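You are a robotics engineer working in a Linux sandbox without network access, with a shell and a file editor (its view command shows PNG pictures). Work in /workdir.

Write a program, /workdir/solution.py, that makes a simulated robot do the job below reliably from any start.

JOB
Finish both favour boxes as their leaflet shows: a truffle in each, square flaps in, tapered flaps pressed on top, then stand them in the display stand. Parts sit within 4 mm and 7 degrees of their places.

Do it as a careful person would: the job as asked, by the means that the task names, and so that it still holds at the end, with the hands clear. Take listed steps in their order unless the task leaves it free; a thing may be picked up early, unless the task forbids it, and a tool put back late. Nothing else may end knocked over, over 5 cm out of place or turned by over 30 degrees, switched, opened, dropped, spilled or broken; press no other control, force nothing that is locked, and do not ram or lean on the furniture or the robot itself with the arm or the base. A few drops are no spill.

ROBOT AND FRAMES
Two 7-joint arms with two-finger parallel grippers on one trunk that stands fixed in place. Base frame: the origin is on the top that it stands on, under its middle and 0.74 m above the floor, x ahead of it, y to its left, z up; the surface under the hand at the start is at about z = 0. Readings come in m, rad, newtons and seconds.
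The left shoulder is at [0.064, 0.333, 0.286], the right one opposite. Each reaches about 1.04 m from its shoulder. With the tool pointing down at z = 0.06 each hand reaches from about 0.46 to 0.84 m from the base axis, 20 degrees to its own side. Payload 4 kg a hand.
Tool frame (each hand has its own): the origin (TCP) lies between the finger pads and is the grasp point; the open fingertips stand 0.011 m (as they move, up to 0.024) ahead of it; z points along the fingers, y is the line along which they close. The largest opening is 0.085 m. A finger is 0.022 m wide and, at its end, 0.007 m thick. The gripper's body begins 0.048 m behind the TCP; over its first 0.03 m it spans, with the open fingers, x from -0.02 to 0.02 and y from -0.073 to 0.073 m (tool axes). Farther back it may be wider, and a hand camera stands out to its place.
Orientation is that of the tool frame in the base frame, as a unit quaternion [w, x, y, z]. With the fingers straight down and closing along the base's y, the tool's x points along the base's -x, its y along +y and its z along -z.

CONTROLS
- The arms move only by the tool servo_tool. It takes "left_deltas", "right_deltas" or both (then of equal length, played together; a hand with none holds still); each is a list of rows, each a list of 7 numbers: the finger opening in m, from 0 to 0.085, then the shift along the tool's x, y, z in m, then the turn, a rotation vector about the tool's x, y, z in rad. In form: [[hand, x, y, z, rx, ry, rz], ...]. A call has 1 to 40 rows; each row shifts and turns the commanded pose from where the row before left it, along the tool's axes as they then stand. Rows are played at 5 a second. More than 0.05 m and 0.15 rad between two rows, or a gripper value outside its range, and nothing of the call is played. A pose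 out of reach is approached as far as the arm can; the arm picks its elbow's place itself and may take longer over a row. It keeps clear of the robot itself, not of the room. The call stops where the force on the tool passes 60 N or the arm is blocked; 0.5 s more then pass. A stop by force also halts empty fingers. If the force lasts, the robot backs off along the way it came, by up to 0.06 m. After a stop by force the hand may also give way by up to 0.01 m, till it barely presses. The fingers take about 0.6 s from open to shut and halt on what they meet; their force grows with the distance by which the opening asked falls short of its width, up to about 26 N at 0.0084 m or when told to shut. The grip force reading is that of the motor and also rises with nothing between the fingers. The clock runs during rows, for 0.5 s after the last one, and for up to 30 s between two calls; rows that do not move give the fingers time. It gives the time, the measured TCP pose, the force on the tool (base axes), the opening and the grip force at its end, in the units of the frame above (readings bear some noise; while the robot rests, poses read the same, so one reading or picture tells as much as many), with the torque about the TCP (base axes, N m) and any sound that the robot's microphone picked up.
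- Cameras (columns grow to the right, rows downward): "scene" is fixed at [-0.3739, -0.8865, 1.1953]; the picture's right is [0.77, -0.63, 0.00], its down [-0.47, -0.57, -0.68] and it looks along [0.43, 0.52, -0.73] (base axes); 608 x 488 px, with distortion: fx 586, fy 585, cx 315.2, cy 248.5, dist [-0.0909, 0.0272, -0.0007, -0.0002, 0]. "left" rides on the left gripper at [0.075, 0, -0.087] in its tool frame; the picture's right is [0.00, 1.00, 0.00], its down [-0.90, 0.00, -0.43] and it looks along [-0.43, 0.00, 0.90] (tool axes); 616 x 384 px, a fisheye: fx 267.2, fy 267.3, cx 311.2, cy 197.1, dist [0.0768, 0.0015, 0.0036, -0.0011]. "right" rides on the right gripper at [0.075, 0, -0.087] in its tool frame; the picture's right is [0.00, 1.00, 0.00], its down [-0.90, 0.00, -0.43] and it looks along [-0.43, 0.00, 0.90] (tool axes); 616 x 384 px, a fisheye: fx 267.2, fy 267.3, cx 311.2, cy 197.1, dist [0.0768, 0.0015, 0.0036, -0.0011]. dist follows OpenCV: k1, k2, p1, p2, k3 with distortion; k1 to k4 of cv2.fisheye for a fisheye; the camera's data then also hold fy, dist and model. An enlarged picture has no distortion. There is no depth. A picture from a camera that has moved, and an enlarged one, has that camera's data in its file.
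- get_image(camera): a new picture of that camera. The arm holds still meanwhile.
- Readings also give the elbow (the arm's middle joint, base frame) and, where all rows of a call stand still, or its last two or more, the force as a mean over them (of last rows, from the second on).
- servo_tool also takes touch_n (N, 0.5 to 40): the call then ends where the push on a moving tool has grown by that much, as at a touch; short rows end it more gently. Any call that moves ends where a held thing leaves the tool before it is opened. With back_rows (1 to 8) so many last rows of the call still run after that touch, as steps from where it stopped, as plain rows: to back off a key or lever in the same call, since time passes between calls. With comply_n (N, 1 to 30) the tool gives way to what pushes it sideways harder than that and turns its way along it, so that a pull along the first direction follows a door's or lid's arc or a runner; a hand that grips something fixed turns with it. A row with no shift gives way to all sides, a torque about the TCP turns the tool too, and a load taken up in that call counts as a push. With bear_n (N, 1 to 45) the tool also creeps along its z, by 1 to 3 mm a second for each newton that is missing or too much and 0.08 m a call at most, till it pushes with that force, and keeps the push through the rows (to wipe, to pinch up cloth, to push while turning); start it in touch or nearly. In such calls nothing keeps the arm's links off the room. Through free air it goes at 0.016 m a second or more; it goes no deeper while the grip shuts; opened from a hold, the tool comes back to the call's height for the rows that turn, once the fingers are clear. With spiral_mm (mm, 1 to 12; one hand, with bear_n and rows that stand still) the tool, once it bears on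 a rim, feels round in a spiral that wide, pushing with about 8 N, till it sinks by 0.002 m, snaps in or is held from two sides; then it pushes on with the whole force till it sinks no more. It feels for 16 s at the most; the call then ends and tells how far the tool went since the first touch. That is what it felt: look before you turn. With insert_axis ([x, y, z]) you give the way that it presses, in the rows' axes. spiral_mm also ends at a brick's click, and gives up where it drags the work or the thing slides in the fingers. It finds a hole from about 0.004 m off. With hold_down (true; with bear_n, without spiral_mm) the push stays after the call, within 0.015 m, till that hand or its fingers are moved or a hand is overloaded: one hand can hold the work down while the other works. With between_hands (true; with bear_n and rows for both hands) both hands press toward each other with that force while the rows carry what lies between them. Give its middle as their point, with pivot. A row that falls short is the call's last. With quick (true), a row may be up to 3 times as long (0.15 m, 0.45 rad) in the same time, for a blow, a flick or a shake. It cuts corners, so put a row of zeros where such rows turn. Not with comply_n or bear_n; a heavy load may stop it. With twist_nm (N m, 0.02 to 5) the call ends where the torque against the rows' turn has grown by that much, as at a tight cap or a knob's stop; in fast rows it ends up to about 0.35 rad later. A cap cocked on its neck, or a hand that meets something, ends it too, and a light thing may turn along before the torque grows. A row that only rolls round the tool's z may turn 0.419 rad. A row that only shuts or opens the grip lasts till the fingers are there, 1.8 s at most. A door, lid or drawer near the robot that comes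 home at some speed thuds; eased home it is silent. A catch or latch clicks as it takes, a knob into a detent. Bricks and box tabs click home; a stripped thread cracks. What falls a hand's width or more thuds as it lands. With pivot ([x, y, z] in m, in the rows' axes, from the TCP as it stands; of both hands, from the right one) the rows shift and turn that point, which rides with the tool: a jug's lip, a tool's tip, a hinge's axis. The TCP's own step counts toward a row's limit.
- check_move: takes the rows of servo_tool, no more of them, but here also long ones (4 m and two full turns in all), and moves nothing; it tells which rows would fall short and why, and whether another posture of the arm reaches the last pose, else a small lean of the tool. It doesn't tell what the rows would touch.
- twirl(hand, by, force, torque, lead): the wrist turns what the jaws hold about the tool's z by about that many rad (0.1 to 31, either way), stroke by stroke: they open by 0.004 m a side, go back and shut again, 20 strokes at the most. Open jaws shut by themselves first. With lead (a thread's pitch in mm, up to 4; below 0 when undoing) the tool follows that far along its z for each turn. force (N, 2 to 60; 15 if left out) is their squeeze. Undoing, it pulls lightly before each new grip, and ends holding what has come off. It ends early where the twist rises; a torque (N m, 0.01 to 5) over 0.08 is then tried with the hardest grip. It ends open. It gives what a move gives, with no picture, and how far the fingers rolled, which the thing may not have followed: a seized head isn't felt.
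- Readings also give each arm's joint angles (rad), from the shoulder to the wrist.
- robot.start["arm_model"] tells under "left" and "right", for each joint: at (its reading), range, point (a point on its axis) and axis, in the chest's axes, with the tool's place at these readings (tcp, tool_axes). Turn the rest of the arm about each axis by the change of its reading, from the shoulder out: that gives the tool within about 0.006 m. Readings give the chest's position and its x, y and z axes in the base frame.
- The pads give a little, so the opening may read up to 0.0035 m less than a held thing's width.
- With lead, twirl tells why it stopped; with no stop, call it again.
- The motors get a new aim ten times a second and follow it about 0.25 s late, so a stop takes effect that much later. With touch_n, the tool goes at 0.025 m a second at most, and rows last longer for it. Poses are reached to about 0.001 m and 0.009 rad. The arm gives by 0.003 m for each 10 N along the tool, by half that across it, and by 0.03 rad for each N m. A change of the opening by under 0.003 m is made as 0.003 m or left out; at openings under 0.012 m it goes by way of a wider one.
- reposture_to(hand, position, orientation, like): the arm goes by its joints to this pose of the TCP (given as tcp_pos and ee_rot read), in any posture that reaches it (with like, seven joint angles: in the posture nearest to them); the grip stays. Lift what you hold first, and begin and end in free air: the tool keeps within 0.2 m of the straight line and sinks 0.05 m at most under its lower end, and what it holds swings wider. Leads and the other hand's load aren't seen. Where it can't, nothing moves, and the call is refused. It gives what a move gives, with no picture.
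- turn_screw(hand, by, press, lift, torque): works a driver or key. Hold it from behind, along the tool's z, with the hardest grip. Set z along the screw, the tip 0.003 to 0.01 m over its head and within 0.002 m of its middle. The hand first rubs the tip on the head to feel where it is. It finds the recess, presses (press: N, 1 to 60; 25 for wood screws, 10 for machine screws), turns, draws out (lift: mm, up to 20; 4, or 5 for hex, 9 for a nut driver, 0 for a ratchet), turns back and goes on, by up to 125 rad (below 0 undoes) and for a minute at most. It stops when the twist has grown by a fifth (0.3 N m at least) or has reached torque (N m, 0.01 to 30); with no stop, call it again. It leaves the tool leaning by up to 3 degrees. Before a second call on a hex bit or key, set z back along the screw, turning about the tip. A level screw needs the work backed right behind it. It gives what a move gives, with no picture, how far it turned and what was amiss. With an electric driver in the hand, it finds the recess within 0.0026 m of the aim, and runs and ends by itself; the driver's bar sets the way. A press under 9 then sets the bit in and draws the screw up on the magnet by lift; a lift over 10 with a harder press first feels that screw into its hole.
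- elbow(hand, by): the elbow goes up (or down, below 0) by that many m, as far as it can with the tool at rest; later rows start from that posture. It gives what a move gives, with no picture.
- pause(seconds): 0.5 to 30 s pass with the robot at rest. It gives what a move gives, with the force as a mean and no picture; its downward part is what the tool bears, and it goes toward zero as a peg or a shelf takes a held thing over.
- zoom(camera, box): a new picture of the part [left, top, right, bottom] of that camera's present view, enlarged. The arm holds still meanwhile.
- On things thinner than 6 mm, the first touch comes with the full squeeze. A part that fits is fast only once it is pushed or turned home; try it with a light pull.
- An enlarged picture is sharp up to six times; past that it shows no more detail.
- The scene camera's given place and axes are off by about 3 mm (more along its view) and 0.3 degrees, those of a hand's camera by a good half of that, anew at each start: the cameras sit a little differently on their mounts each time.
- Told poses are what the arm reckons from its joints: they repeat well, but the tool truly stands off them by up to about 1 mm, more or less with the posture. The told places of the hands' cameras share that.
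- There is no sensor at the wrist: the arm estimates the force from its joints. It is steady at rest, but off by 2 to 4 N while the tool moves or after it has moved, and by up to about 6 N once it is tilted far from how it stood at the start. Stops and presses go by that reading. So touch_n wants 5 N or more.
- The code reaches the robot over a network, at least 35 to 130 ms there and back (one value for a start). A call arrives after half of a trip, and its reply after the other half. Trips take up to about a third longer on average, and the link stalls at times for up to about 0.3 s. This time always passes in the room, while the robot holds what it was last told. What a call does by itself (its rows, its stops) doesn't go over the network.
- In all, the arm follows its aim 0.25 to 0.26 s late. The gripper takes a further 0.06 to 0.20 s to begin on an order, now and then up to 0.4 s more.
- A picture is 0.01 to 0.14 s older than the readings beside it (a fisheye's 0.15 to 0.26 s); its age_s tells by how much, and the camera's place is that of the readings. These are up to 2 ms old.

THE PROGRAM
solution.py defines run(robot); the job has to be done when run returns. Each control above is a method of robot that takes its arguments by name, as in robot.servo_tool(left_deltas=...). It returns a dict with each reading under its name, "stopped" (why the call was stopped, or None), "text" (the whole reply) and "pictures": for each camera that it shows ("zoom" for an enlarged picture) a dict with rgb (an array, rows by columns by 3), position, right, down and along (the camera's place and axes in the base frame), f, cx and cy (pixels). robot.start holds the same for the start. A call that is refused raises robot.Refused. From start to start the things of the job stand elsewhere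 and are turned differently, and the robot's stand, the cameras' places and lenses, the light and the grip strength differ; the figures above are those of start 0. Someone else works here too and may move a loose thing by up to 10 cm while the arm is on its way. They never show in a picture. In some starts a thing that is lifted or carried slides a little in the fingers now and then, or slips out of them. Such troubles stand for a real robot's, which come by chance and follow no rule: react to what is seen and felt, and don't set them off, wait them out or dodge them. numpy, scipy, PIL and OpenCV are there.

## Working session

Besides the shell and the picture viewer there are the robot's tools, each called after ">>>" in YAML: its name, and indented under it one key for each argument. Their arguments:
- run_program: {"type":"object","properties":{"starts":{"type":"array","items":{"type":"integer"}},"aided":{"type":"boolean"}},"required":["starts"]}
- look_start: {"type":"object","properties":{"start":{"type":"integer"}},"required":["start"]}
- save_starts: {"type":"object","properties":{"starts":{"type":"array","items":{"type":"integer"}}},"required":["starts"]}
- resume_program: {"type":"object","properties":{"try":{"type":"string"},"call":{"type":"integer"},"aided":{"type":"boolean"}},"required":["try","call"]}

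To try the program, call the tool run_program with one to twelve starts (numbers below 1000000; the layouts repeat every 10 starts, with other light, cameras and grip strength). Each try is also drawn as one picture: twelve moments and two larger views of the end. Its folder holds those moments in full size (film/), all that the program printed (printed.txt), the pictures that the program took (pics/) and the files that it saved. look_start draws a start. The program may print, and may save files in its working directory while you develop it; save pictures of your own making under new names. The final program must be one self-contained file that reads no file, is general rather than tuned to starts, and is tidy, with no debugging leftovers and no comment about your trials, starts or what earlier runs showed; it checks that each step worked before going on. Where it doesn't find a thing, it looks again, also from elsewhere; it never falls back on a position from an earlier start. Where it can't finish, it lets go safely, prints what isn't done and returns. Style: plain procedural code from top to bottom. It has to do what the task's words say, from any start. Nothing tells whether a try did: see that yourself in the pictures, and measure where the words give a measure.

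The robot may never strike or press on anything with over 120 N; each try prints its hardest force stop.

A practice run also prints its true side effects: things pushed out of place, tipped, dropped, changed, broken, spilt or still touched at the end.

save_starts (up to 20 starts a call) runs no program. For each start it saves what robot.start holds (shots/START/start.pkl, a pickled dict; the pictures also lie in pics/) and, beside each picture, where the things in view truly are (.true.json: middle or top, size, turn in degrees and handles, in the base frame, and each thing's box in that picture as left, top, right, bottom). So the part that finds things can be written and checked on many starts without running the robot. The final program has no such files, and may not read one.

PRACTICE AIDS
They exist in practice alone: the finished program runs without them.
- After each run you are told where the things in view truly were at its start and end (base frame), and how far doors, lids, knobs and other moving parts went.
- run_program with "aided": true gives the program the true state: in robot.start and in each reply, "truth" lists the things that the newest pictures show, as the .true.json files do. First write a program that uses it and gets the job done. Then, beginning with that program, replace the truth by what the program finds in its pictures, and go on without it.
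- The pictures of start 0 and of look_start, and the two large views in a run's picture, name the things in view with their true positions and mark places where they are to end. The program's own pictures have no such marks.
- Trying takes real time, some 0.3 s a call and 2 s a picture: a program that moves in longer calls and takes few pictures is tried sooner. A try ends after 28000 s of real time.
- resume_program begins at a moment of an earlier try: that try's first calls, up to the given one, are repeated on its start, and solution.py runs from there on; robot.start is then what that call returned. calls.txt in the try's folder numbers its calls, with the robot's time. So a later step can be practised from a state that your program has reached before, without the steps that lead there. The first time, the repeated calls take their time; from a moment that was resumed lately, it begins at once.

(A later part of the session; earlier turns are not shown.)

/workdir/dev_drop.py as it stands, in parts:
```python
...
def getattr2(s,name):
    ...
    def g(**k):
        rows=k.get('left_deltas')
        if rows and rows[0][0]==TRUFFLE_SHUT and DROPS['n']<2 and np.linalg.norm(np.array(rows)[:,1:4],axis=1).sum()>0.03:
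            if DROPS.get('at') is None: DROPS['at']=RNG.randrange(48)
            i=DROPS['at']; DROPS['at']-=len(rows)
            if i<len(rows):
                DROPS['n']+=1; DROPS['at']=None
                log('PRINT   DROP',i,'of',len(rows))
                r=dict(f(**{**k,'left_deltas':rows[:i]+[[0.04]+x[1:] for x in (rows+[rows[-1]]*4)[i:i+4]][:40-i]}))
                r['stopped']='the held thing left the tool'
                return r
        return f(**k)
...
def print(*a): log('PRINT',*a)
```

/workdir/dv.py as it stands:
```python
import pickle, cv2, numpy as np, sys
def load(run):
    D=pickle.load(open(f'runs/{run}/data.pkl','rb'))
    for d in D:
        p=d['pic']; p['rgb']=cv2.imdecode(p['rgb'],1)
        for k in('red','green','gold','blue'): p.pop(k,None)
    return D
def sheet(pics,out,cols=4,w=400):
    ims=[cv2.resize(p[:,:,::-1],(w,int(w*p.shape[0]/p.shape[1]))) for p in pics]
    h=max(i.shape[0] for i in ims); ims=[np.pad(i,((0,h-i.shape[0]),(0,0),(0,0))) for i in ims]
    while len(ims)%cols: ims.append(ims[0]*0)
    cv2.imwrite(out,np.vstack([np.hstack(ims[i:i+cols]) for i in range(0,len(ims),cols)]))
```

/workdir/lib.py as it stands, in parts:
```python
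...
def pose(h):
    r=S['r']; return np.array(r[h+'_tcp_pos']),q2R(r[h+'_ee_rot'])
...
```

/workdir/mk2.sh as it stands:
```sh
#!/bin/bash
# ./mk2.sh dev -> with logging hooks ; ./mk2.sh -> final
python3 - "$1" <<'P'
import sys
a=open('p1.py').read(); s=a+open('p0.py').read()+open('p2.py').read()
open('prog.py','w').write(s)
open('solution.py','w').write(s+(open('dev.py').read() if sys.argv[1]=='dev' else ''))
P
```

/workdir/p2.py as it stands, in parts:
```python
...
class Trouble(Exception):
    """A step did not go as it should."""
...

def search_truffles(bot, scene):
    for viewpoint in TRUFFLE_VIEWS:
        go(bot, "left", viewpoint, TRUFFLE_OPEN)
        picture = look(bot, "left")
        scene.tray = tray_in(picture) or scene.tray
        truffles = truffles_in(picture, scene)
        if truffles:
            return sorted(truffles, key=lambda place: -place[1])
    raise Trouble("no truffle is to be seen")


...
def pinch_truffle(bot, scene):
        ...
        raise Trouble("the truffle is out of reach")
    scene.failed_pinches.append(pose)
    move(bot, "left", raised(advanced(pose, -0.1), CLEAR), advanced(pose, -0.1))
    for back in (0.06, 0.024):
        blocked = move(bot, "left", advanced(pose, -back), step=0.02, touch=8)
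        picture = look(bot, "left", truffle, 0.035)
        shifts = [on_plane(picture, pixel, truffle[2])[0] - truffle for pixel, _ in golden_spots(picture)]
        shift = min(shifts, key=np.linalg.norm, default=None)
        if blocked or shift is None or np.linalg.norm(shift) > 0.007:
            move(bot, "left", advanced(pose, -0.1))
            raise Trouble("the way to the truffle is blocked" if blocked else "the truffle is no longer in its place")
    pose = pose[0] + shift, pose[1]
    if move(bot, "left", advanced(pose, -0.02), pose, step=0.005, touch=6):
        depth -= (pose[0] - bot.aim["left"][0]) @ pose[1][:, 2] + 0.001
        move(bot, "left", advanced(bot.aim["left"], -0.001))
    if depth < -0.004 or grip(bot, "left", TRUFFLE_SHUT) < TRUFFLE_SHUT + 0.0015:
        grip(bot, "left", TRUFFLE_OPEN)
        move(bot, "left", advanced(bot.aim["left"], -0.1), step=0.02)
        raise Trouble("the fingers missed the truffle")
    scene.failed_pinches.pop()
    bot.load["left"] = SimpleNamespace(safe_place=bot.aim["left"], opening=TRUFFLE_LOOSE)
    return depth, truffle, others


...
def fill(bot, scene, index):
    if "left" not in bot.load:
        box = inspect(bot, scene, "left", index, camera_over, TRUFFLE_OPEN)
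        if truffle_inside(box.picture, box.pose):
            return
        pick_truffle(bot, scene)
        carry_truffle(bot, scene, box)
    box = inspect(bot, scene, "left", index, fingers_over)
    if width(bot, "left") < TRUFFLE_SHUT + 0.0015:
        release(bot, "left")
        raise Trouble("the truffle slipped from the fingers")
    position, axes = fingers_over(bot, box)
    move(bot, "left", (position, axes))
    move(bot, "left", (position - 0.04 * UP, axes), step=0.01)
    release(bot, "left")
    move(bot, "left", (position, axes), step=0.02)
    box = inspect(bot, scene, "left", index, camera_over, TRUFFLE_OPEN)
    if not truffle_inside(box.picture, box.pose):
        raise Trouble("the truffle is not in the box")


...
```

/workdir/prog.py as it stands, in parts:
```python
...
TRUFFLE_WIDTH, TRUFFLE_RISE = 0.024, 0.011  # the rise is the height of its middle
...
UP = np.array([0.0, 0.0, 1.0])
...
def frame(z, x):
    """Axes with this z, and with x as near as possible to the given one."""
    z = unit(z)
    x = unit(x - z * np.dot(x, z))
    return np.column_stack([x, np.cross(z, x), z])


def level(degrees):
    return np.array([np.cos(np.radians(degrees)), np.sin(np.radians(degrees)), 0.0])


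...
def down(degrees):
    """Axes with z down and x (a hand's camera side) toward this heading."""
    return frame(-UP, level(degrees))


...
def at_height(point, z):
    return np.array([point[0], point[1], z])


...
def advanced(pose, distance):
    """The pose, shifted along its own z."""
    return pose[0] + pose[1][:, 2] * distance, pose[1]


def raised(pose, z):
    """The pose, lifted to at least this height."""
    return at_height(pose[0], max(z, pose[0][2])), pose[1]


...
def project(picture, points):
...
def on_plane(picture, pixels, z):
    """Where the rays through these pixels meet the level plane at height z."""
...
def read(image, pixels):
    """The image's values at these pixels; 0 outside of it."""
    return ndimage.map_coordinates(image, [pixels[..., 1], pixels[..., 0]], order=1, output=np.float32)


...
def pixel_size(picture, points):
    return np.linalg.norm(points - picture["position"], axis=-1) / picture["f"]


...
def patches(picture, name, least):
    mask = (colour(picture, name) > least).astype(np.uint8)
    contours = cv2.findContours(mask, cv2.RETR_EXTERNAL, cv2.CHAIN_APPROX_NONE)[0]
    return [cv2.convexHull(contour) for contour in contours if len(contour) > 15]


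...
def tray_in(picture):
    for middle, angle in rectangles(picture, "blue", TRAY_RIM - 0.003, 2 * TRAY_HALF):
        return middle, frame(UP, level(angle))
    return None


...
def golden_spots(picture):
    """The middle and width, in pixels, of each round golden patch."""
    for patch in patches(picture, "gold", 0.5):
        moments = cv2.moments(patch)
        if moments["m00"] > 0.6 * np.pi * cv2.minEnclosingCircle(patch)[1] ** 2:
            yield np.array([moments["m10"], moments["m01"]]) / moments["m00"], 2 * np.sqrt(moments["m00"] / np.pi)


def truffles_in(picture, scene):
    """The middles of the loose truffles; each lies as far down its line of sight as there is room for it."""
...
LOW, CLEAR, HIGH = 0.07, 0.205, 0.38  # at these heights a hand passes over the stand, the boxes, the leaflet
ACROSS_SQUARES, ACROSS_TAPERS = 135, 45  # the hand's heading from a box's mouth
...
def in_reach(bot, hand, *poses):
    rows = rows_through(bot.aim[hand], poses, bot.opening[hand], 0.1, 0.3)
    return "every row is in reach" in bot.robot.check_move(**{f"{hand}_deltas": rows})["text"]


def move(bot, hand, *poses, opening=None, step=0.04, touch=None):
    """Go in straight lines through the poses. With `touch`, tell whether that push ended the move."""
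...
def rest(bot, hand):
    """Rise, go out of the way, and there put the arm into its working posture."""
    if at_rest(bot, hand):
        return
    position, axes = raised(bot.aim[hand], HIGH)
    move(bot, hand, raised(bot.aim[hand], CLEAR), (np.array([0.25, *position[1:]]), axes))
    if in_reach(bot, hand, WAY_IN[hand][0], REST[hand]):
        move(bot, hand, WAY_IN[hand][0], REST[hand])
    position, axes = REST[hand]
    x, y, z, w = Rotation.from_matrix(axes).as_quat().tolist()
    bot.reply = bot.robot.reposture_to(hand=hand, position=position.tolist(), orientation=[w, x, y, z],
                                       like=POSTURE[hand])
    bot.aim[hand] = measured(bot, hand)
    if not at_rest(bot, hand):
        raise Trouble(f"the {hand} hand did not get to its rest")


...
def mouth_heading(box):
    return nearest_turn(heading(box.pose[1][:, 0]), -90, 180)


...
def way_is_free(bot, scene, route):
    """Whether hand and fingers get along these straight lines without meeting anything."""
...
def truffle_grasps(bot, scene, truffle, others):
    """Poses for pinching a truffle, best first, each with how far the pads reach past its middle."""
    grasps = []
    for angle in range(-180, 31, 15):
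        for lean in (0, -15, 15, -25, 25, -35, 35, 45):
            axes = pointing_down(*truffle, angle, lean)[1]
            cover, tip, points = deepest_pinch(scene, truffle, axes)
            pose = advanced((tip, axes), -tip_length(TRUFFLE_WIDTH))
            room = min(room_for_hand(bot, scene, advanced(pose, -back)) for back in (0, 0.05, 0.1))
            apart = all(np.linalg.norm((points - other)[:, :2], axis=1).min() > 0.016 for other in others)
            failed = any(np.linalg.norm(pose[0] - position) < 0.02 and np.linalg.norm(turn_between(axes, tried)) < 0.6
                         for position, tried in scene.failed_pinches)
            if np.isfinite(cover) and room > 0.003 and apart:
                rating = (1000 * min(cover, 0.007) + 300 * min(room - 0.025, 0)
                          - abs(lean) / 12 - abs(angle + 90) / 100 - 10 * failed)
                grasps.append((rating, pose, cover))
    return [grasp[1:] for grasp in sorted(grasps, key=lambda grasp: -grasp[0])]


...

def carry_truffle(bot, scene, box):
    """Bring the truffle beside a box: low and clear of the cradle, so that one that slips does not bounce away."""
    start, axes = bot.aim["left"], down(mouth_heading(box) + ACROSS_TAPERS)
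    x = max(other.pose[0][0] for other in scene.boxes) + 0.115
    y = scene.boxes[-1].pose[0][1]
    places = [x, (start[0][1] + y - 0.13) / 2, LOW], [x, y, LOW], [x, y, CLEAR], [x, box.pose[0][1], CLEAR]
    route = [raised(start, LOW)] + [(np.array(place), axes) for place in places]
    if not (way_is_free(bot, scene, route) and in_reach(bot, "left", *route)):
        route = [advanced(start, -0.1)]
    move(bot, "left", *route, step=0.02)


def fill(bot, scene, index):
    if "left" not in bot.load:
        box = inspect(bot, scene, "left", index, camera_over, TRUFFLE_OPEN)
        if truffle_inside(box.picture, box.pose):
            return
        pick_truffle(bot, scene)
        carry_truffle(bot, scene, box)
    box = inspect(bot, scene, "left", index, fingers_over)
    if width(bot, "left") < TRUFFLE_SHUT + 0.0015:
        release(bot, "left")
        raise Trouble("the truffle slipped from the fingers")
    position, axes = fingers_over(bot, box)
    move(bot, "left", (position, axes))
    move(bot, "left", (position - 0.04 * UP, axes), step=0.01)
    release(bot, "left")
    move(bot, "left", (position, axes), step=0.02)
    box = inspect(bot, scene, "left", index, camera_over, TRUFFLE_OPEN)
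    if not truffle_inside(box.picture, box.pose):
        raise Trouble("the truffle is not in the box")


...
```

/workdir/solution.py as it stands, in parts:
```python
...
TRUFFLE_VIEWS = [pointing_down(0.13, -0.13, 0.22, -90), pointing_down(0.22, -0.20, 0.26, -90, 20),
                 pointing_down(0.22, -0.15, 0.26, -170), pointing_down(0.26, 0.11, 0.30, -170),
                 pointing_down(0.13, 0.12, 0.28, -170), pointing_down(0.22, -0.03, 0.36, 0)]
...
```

```bash
cd /workdir && grep -A22 "DROP" runs/017_start20/log.txt | sed 's/  */ /g; s/head pan, tilt: \[[^]]*\]//' | cut -c1-190 | head -14; tail -6 runs/017_start20/log.txt | sed 's/  */ /g; s/head pan, tilt: \[[^]]*\]//' | cut -c1-330; echo; grep -A20 "DROP 13" runs/017_start26/log.txt | sed 's/  */ /g; s/head pan, tilt: \[[^]]*\]//' | cut -c1-190 | head -12; python3 - <<'P'
from dv import *
D=load('017_start20')
idx=[i for i,d in enumerate(D) if d['tag'] in('search_truffles','pinch_truffle')][3:7]
D2=load('017_start26'); i2=[i for i,d in enumerate(D2) if d['tag']=='search_truffles']
sheet([D[i]['pic']['rgb'] for i in idx]+[D2[i]['pic']['rgb'] for i in i2[-2:]],'v.png',3,420)
P
```

```text
PRINT DROP 27 of 40
 MOVED wrapped truffle [0.079, -0.163, 0.015] -97.0 -> [0.166, -0.044, 0.011] -32.0 0
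39 t73 l [230.5 30.7 70.1] F [0. 0.1 0.1] w39.9 g0 [ 0.7 0.5 -0.5 2.2 0.5 0.5 -0.8]
PRINT Trying again: the held thing slipped out of the fingers.
41 t79 l [186.1 179.7 204.5] F [ 0.2 -0.8 -1.3] w36.0 g0 [ 0.1 -0.2 -0.7 2.3 -0.1 0.9 2.3]
 box 10 open 0.95 418 [111.1 179.6 132.1] [ 6.7 4.9 -15.4 -15. ] err base [-0.2 -0.9 1.1] mouth [ 0.2 -0.8 1.1] roll -0.2 [5.0, 6.0, -16.0, -15.0]
44 t83 l [ 131.1 -130.7 218.8] F [ 0.8 -0.6 0.2] w36.0 g0 [ 1.1 0.5 -0.5 1.6 0.3 1.2 -0.1]
 truffles 11 [[167.0, -42.0, 11.0], [41.0, -250.0, 15.0]] true [[0.166, -0.044, 0.011], [0.041, -0.249, 0.015]]
47 t87 l [178.9 -86.6 118.8] F [-0.3 -1.2 1.5] w36.0 g0 [ 1.1 0.8 -0.4 1.4 0.2 1.4 -0.2]
48 t89 l [174.1 -70.3 82.7] F [ 0.2 -1.4 0.3] w36.0 g0 [ 1.1 0.9 -0.4 1.4 0.2 1.3 -0.2]
50 t91 l [178.5 -86.7 119.1] F [-0.7 -1.5 -0.2] w36.0 g0 [ 1.1 0.8 -0.4 1.4 0.2 1.4 -0.2]
PRINT Trying again: the truffle is no longer in its place.
52 t96 l [186.1 179.1 205. ] F [-0.1 -1.9 0.5] w36.0 g0 [ 0.4 -0.1 -0.4 2.3 -0.1 0.9 2.2]
 box 13 open 0.98 286 [111.1 179.7 132. ] [ 5. 5. -15.5 -15.3] err base [-0.1 -0.8 1. ] mouth [ 0.4 -0.6 1. ] roll -0.1 [5.0, 6.0, -16.0, -15.0]
113 t188 l [178.3 -86.4 118.7] F [ 0.3 -1. 0.4] w36.0 g0 [ 1.2 0.8 -0.1 1.4 0.1 1.4 -0. ]
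114 t191 l [173.6 -70.8 82.7] F [ 1.9 -1. 1. ] w36.0 g0 [ 1.2 0.8 -0.1 1.5 0.1 1.3 -0.1]
116 t192 l [177.5 -86.3 118.8] F [-0.7 -1.6 -0.8] w36.0 g0 [ 1.2 0.8 -0.1 1.4 0.1 1.4 -0. ]
PRINT Stopping: the truffle is no longer in its place. Not done: filling the boxes, folding the square flaps, folding the tapered flaps, standing the boxes.
117 t195 l [236.9 -85.5 348.3] F [-0.3 -1.5 1.3] w36.0 g0 [1.2 0.7 0. 0.8 0. 2.1 0.1] left hand out of reach, approached as far as the arm can: row 8 (row 8: joint 6 at its end (1 is at the shoulder); short by 0.035 m and 0.0 rad)
PRINT The left hand stays where it is: the left hand stopped short (out of reach).

PRINT DROP 13 of 17
60 t106 l [157.7 174. 205.1] F [ 1.5 -3.3 1.3] w40.3 g0 [-0.1 0.6 -1.5 2.1 0.4 1.3 -0.9]
PRINT Trying again: the held thing slipped out of the fingers.
62 t112 l [229.2 178.4 205.2] F [ 0.1 -2. -1. ] w36.5 g0 [-0.2 1.2 -2.2 2.3 0.8 1.7 0.7]
 box 14 open 0.95 436 [147.3 178.5 129.6] [ 6.5 5.2 -22. -14.1] err base [ 0.8 1.2 -1.4] mouth [ 1.2 1.3 -1.4] roll -1.2 [5.0, 6.0, -22.6, -15.0]
65 t115 l [221.9 49.6 204.2] F [0.8 0.4 1.4] w36.5 g0 [ 0.2 1.1 -1.9 2. 1. 1.7 0.7]
 box 15 open 1.00 519 [146.4 48. 130.1] [ 5.1 5.1 -15.4 -14.4] err base [ 0.6 1.5 -0.9] mouth [ 1.9 1.4 -0.9] roll 0.3 [5.0, 6.0, -16.0, -15.0]
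68 t119 l [ 129.5 -130.5 219.7] F [-0.4 -0.9 -1.6] w36.5 g0 [ 0.7 0.9 -1.4 1.5 0.9 1.5 -0.6]
 truffles 16 [] true [[0.209, 0.068, 0.011], [0.151, 0.198, 0.072]]
71 t121 l [ 220.3 -199.5 259.9] F [-0.4 0.1 -0.8] w36.5 g0 [ 0.5 0.9 -1.5 1.5 1. 1.2 -0.4]
 truffles 17 [] true [[0.209, 0.068, 0.011], [0.151, 0.198, 0.072]]
74 t126 l [ 219.9 -149.7 259.8] F [ 1.2 -1.8 1. ] w36.5 g0 [ 0.6 1. -1.7 1.3 1.1 1.8 0.9]
```

View /workdir/v.png

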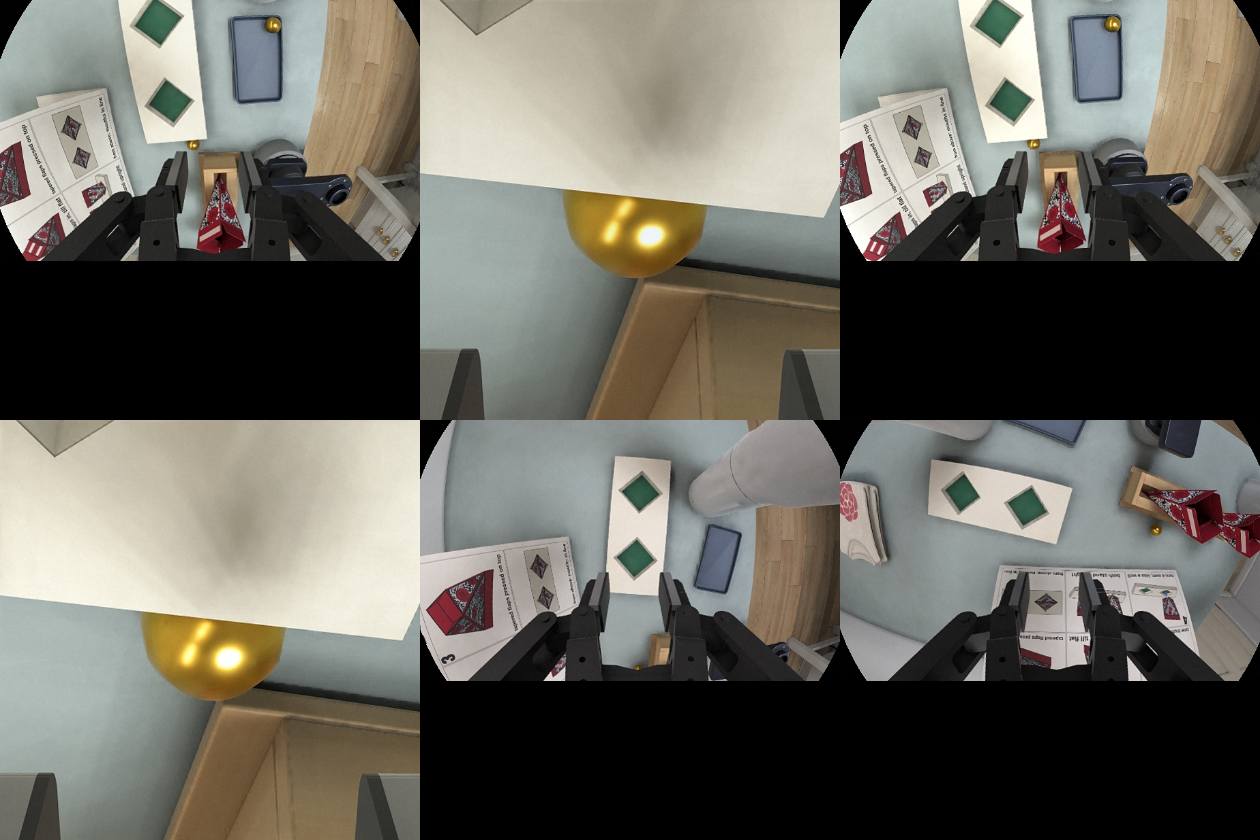

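```bash
cd /workdir && for d in runs/01[457]_*; do echo -n "$d "; grep -E "^ +box [0-9]+ open" $d/log.txt | sed 's/.*roll [-0-9.]* //' | sort -u | grep -v "\[5.0, 6.0, -16.0, -15.0\]" | tr '\n' ' ' | cut -c1-150; echo; done; grep -B12 -A3 -m1 -E "box .*-17.5" runs/017_start23/log.txt | sed 's/  */ /g; s/head pan, tilt: \[[^]]*\]//' | cut -c1-170
```

```text
runs/014_start23 
runs/014_start25 [5.0, 6.0, -16.0, -15.8] 

runs/014_start30 [5.0, 6.0, -16.1, -15.7] 

runs/014_start31 [5.0, 6.0, -16.1, -15.0] [5.0, 6.0, -16.7, -15.0] 

runs/014_start32 [5.0, 6.0, -15.9, -15.1] [5.0, 6.0, -16.3, -17.2] 

runs/014_start33 [5.0, 6.0, -16.0, -17.7] [5.0, 6.0, -16.0, -17.8] [5.0, 6.0, -16.0, -18.1] 

runs/014_start34 [5.0, 6.0, -16.2, -15.1] [5.0, 6.0, -17.9, -19.0] 

runs/014_start35 [5.0, 6.0, -16.0, -15.2] [5.0, 6.0, -16.0, -16.4] 

runs/014_start36 [5.0, 6.0, -15.8, -22.0] [5.0, 6.0, -15.8, -22.2] [5.0, 6.0, -16.0, -20.7] 

runs/014_start37 [5.0, 6.0, -16.0, -15.4] 

runs/014_start38 
runs/014_start39 [5.0, 6.0, -16.7, -15.0] 

runs/015_start34 [5.0, 6.0, -16.4, -15.1] [5.0, 6.0, -18.1, -17.0] [5.0, 6.0, -18.2, -17.0] 

runs/015_start37 [5.0, 6.0, -16.0, -16.3] 

runs/015_start42 [5.0, 6.0, -16.0, -19.8] [5.0, 6.0, -16.0, -20.0] 

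runs/015_start46 [5.0, 6.0, -16.2, -15.0] 

runs/017_start20 
runs/017_start21 [5.0, 6.0, -16.8, -15.1] 

runs/017_start23 [5.0, 6.0, -16.0, -15.8] [5.0, 6.0, -17.5, -17.5] 

runs/017_start24 [5.0, 6.0, -16.0, -18.0] [5.0, 6.0, -16.5, -15.0] 

runs/017_start25 
runs/017_start26 [5.0, 6.0, -22.6, -15.0] 

81 t124 l [ 132.7 -129.2 27.5] F [-2.4 0.7 0.5] w36.4 g0 [ 1. 0.9 -0.7 1.8 0.8 0.8 0.3]
82 t126 l [ 132.8 -129.2 27.6] F [-2.3 0.3 0.5] w24.8 g18 [ 0.9 0.9 -0.7 1.8 0.8 0.8 0.3]
 pinch depth 8.0
84 t134 l [228.9 176.2 204.6] F [-1.3 -0.1 0. ] w24.8 g18 [ 0.3 -0. -0.4 2.3 -0. 0.9 0.1]
85 t135 l [229.2 176. 204.8] F [-1.2 -0.2 0.1] w24.8 g18 [ 0.3 -0. -0.4 2.3 -0. 0.9 0.1]
88 t137 l [113.5 175.8 205.7] F [-0.9 0.6 0.5] w24.8 g17 [ 0.3 -0.3 -0.6 2.4 -0.2 1. -0.1]
 box 22 open 0.90 327 [113.5 175.5 130.2] [ 6. 5.5 -15.7 -14.4] err base [ 1. 0.5 -0.8] mouth [ 2. 0.5 -0.8] roll -0.9 [5.0, 6.0, -16.0, -15.0]
91 t139 l [112.7 175.1 206.5] F [-0.7 0.4 0.5] w24.8 g18 [ 0.3 -0.3 -0.6 2.4 -0.2 1. -0.1]
92 t141 l [113.4 175.5 166.2] F [-1.9 0.5 2.2] w24.8 g18 [ 0.3 -0.2 -0.8 2.5 -0.2 0.8 -0.2]
93 t142 l [113.4 175.5 166.2] F [-1.9 0.6 2.2] w31.3 g0 [ 0.3 -0.2 -0.8 2.5 -0.2 0.8 -0.2]
94 t144 l [113.4 175.7 206.4] F [-1.9 1.3 0.1] w31.3 g0 [ 0.3 -0.3 -0.6 2.4 -0.2 1. -0.1]
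96 t149 l [188.6 175.9 204.7] F [-2.9 0.5 -0.6] w36.4 g0 [ 0.7 -0.1 -0.2 2.3 -0. 0.9 2.1]
 box 23 open 0.98 574 [115.6 176.4 130.3] [ 5.5 5.8 -17.5 -15.6] err base [ 1.1 1.2 -0.7] mouth [ 4.4 1.1 -0.8] roll -0.5 [5.0, 6.0, -17.5, -17.5]
99 t151 l [190.3 47.3 204.7] F [-0.2 0.4 0.3] w36.4 g0 [ 0.8 0.2 -0.3 2.1 0.1 0.9 1.8]
 box 24 open 1.00 580 [114. 46. 130.2] [ 5.4 5.1 -16.8 -13.9] err base [ 1.5 1. -0.8] mouth [ 1.6 1. -0.8] roll -0.7 [5.0, 6.0, -16.0, -15.0]
102 t155 l [ 130.3 -130.1 219. ] F [0.1 1.2 0.4] w36.4 g0 [ 1.3 0.5 -0.1 1.6 0.1 1.1 0.1]
```

```bash
cd /workdir && python3 - <<'P'
s=open('p2.py').read()
def rep(a,b):
    global s
    assert s.count(a)==1,(s.count(a),a)
    s=s.replace(a,b)
a=s.index('def carry_truffle'); b=s.index('def fill(')
s=s[:a]+'''def carry_truffle(bot, scene, box):
    """Bring the truffle beside a box, low and clear of the cradle: one that falls from high up rolls away."""
    start, axes = raised(bot.aim["left"], LOW), down(mouth_heading(box) + ACROSS_TAPERS)
    x = max(other.pose[0][0] for other in scene.boxes) + 0.115
    corner = np.array([x, max(start[0][1], start[0][1] / 2 - 0.04), LOW]), axes
    for short in (0, 0.06, 0.12):
        route = [start, corner, (np.array([x, box.pose[0][1] - short, LOW]), axes)]
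        if way_is_free(bot, scene, route) and in_reach(bot, "left", *route, raised(route[-1], CLEAR)):
            break
    else:
        route = [advanced(bot.aim["left"], -0.1)]
    move(bot, "left", *route, step=0.016)


'''+s[b:]
rep('for lean in (0, -15, 15, -25, 25, -35, 35, 45):','for lean in range(-40, 46, 5):')
rep('''    position, axes = raised(bot.aim[hand], HIGH)
    move(bot, hand, raised(bot.aim[hand], CLEAR), (np.array([0.25, *position[1:]]), axes))
''','''    (_, y, z), axes = raised(bot.aim[hand], HIGH)
    upright = frame(-UP, axes[:, 0] + axes[:, 2] * axes[2, 0])
    move(bot, hand, raised(bot.aim[hand], CLEAR), (np.array([0.25, y, z]), upright))
''')
open('p2.py','w').write(s)
s=open('p1.py').read()
rep('''    """The middle and width, in pixels, of each round golden patch."""
    for patch in patches(picture, "gold", 0.5):
        moments = cv2.moments(patch)
        if moments["m00"] > 0.6 * np.pi * cv2.minEnclosingCircle(patch)[1] ** 2:
            yield np.array([moments["m10"], moments["m01"]]) / moments["m00"], 2 * np.sqrt(moments["m00"] / np.pi)
''','''    """The middle and width, in pixels, of each golden disc, also of one that is half hidden."""
    for patch in patches(picture, "gold", 0.5):
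        middle, radius = cv2.minEnclosingCircle(patch)
        if cv2.contourArea(patch) > 0.35 * np.pi * radius ** 2:
            yield np.array(middle), 2 * radius
''')
open('p1.py','w').write(s)
P
./mk2.sh dev; cat > t11.py <<'P'
from dv import *
from prog import *
import glob,time
np.set_printoptions(precision=1,suppress=True,linewidth=200)
E=[];W=[];C=[]
for run in sorted(glob.glob('runs/01[3-9]_*')):
    for i,d in enumerate(load(run[5:])):
        K=d['K']; p=d['pic']
        if d['tag'] not in('search_truffles','pinch_truffle'): continue
        true=[np.array(t['centre']) for t in K['wrapped truffle']]
        if d['tag']=='pinch_truffle':
            e=[on_plane(p,px,t[2])[0]-t for px,_ in golden_spots(p) for t in true if t[2]>0]
            e=min(e,key=np.linalg.norm,default=np.ones(3))*1000
            if np.linalg.norm(e)>3: print('close',run,i,e)
            else: C.append(e)
            continue
        st=K['display stand'][0]; ax=level(st['yaw'])
        scene=SimpleNamespace(wells=[(np.array(st['centre'])+s*0.065*ax,frame(UP,ax)) for s in(-1,1)],boxes=[SimpleNamespace(pose=(at_height(b['centre'],0.13),None)) for b in K['favour box']],tray=tray_in(p),failed_pinches=[])
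        for t in truffles_in(p,scene):
            e=min((t-x for x in true),key=np.linalg.norm)*1000
            if np.linalg.norm(e)>5: print('wide',run,i,t*1000,e)
            else:
                E.append(e); W.append(min(golden_spots(p),key=lambda g:np.linalg.norm(g[0]-project(p,t)))[1]*pixel_size(p,t)/TRUFFLE_WIDTH)
print(len(E),np.std(E,0),np.mean(E,0),np.percentile(W,[0,5,50,95,100])*100,len(C),np.std(C,0),np.mean(C,0))
P
python3 t11.py
```

```text
close runs/013_start28 13 [3. 1. 0.]
close runs/013_start28 14 [3.6 1.2 0. ]
close runs/014_start31 8 [ 0.2 -3.   0. ]
close runs/014_start31 11 [-0.7 -3.2 -0. ]
close runs/014_start34 8 [-3.1 -1.1  0. ]
close runs/014_start35 13 [3.2 1.2 0. ]
close runs/014_start35 14 [3.6 1.6 0. ]
close runs/014_start38 8 [ 3.1  1.  -0. ]
close runs/015_start34 8 [-2.9 -0.9 -0. ]
close runs/015_start34 15 [ 3.6 -0.8 -0. ]
wide runs/016_start20 25 [114.3 114.3  76.1] [ 3.3 -0.7 15.1]
wide runs/016_start20 30 [114.3 115.4  76.1] [ 3.3  0.4 15.1]
wide runs/016_start20 35 [113.3 114.6  76.1] [ 2.3 -0.4 15.1]
wide runs/016_start20 40 [113.1 114.5  76.1] [ 2.1 -0.5 15.1]
wide runs/016_start20 45 [113.5 114.   76.1] [ 2.5 -1.  15.1]
close runs/016_start21 15 [ 3.2 -1.1  0. ]
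close runs/016_start21 16 [ 3.6 -1.   0. ]
close runs/016_start25 24 [-2.4  2.  -0. ]
wide runs/016_start26 19 [ 89.  -21.4  11.1] [ 5.  -0.4  0.1]
close runs/017_start21 15 [ 3.5 -1.2  0. ]
close runs/017_start21 16 [ 3.5 -1.2  0. ]
close runs/017_start23 17 [1000. 1000. 1000.]
close runs/017_start25 22 [-4.8  2.5  0. ]
close runs/017_start25 23 [-5.4  2.7 -0. ]
wide runs/017_start26 17 [210.4  61.9  11.1] [ 1.4 -6.1  0.1]
wide runs/017_start26 21 [210.6  60.3  11.1] [ 1.6 -7.7  0.1]
wide runs/017_start26 25 [210.7  60.5  11.1] [ 1.7 -7.5  0.1]
wide runs/017_start26 29 [209.7  62.4  11.1] [ 0.7 -5.6  0.1]
wide runs/017_start26 33 [210.8  60.9  11.1] [ 1.8 -7.1  0.1]
wide runs/017_start26 37 [211.1  59.9  11.1] [ 2.1 -8.1  0.1]
wide runs/017_start26 41 [210.6  61.3  11.1] [ 1.6 -6.7  0.1]
wide runs/017_start26 45 [211.1  60.5  11.1] [ 2.1 -7.5  0.1]
194 [1.3 1.3 0.3] [ 0.9 -0.5  0.1] [ 79.7  83.6  90.4  98.1 102.3] 215 [1.2 1.2 0. ] [0.1 0.2 0. ]
```

```bash
cd /workdir && cat > t12.py <<'P'
from dv import *
from prog import *
import glob
np.set_printoptions(precision=2,suppress=True,linewidth=200)
R={'search_truffles':[],'pinch_truffle':[]}
for run in sorted(glob.glob('runs/01[3-9]_*')):
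    for i,d in enumerate(load(run[5:])):
        K=d['K']; p=d['pic']
        if d['tag'] not in R: continue
        true=[np.array(t['centre']) for t in K['wrapped truffle'] if 0<t['centre'][2]<0.04]
        for patch in patches(p,'gold',0.5):
            m=cv2.moments(patch); c,r=cv2.minEnclosingCircle(patch)
            if m['m00']<0.35*np.pi*r*r: continue
            for t in true:
                a=(on_plane(p,np.array(c),t[2])[0]-t)*1000; b=(on_plane(p,np.array([m['m10'],m['m01']])/m['m00'],t[2])[0]-t)*1000
                if np.linalg.norm(a)<9: R[d['tag']].append([np.linalg.norm(a),np.linalg.norm(b),m['m00']/np.pi/r/r,np.linalg.norm(a-b)])
for k,v in R.items():
    v=np.array(v); print(k,len(v)); print(np.percentile(v,[5,50,90,100],axis=0)); print(v[v[:,2]<0.72])
P
python3 t12.py
```

```text
search_truffles 203
[[0.36 0.39 0.71 0.04]
 [1.82 1.89 0.91 0.18]
 [3.58 3.53 0.93 0.6 ]
 [8.29 8.92 0.97 3.  ]]
[[2.34 3.59 0.53 3.  ]
 [0.59 2.02 0.7  1.76]
 [4.35 6.71 0.54 2.38]
 [6.2  7.23 0.53 1.03]
 [7.8  8.08 0.51 0.29]
 [7.58 7.65 0.47 0.1 ]
 [5.54 7.01 0.48 1.51]
 [7.2  7.91 0.43 0.79]
 [8.29 7.92 0.53 0.61]
 [6.83 8.5  0.46 1.68]
 [7.68 8.92 0.4  1.37]]
pinch_truffle 234
[[0.53 0.53 0.87 0.02]
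 [1.61 1.63 0.95 0.1 ]
 [2.84 3.02 0.97 0.31]
 [6.08 6.54 0.99 5.73]]
[[1.5  3.3  0.7  2.12]
 [0.74 6.39 0.57 5.69]
 [0.92 6.51 0.57 5.64]
 [1.12 6.38 0.57 5.29]
 [0.65 6.12 0.57 5.66]
 [0.9  6.54 0.57 5.65]
 [0.85 6.38 0.57 5.7 ]
 [0.86 6.42 0.57 5.73]]
```

```bash
cd /workdir && python3 - <<'P'
s=open('p2.py').read()
def rep(a,b):
    global s
    assert s.count(a)==1,(s.count(a),a)
    s=s.replace(a,b)
rep('''def search_truffles(bot, scene):
    for viewpoint in TRUFFLE_VIEWS:
''','''def search_truffles(bot, scene):
    """The loose truffles, farthest left first; as pinches fail, the search begins from other viewpoints."""
    first = len(scene.failed_pinches) // 2
    for viewpoint in TRUFFLE_VIEWS[first:] + TRUFFLE_VIEWS[:first]:
''')
rep('''        raise Trouble("the truffle is not in the box")
''','''        raise Trouble("the truffle is not in the box")
''')
rep('''    scene.failed_pinches.pop()
''','''    scene.failed_pinches.clear()
''')
rep('np.linalg.norm(shift) > 0.007','np.linalg.norm(shift) > 0.008')
open('p2.py','w').write(s)
P
sed -i 's/RNG.randrange(48)/RNG.randrange(46)/' dev_drop.py; ./mk2.sh dev && cat dev_drop.py >> solution.py && python3 -c "import solution" && echo ok
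```

```text
ok
```

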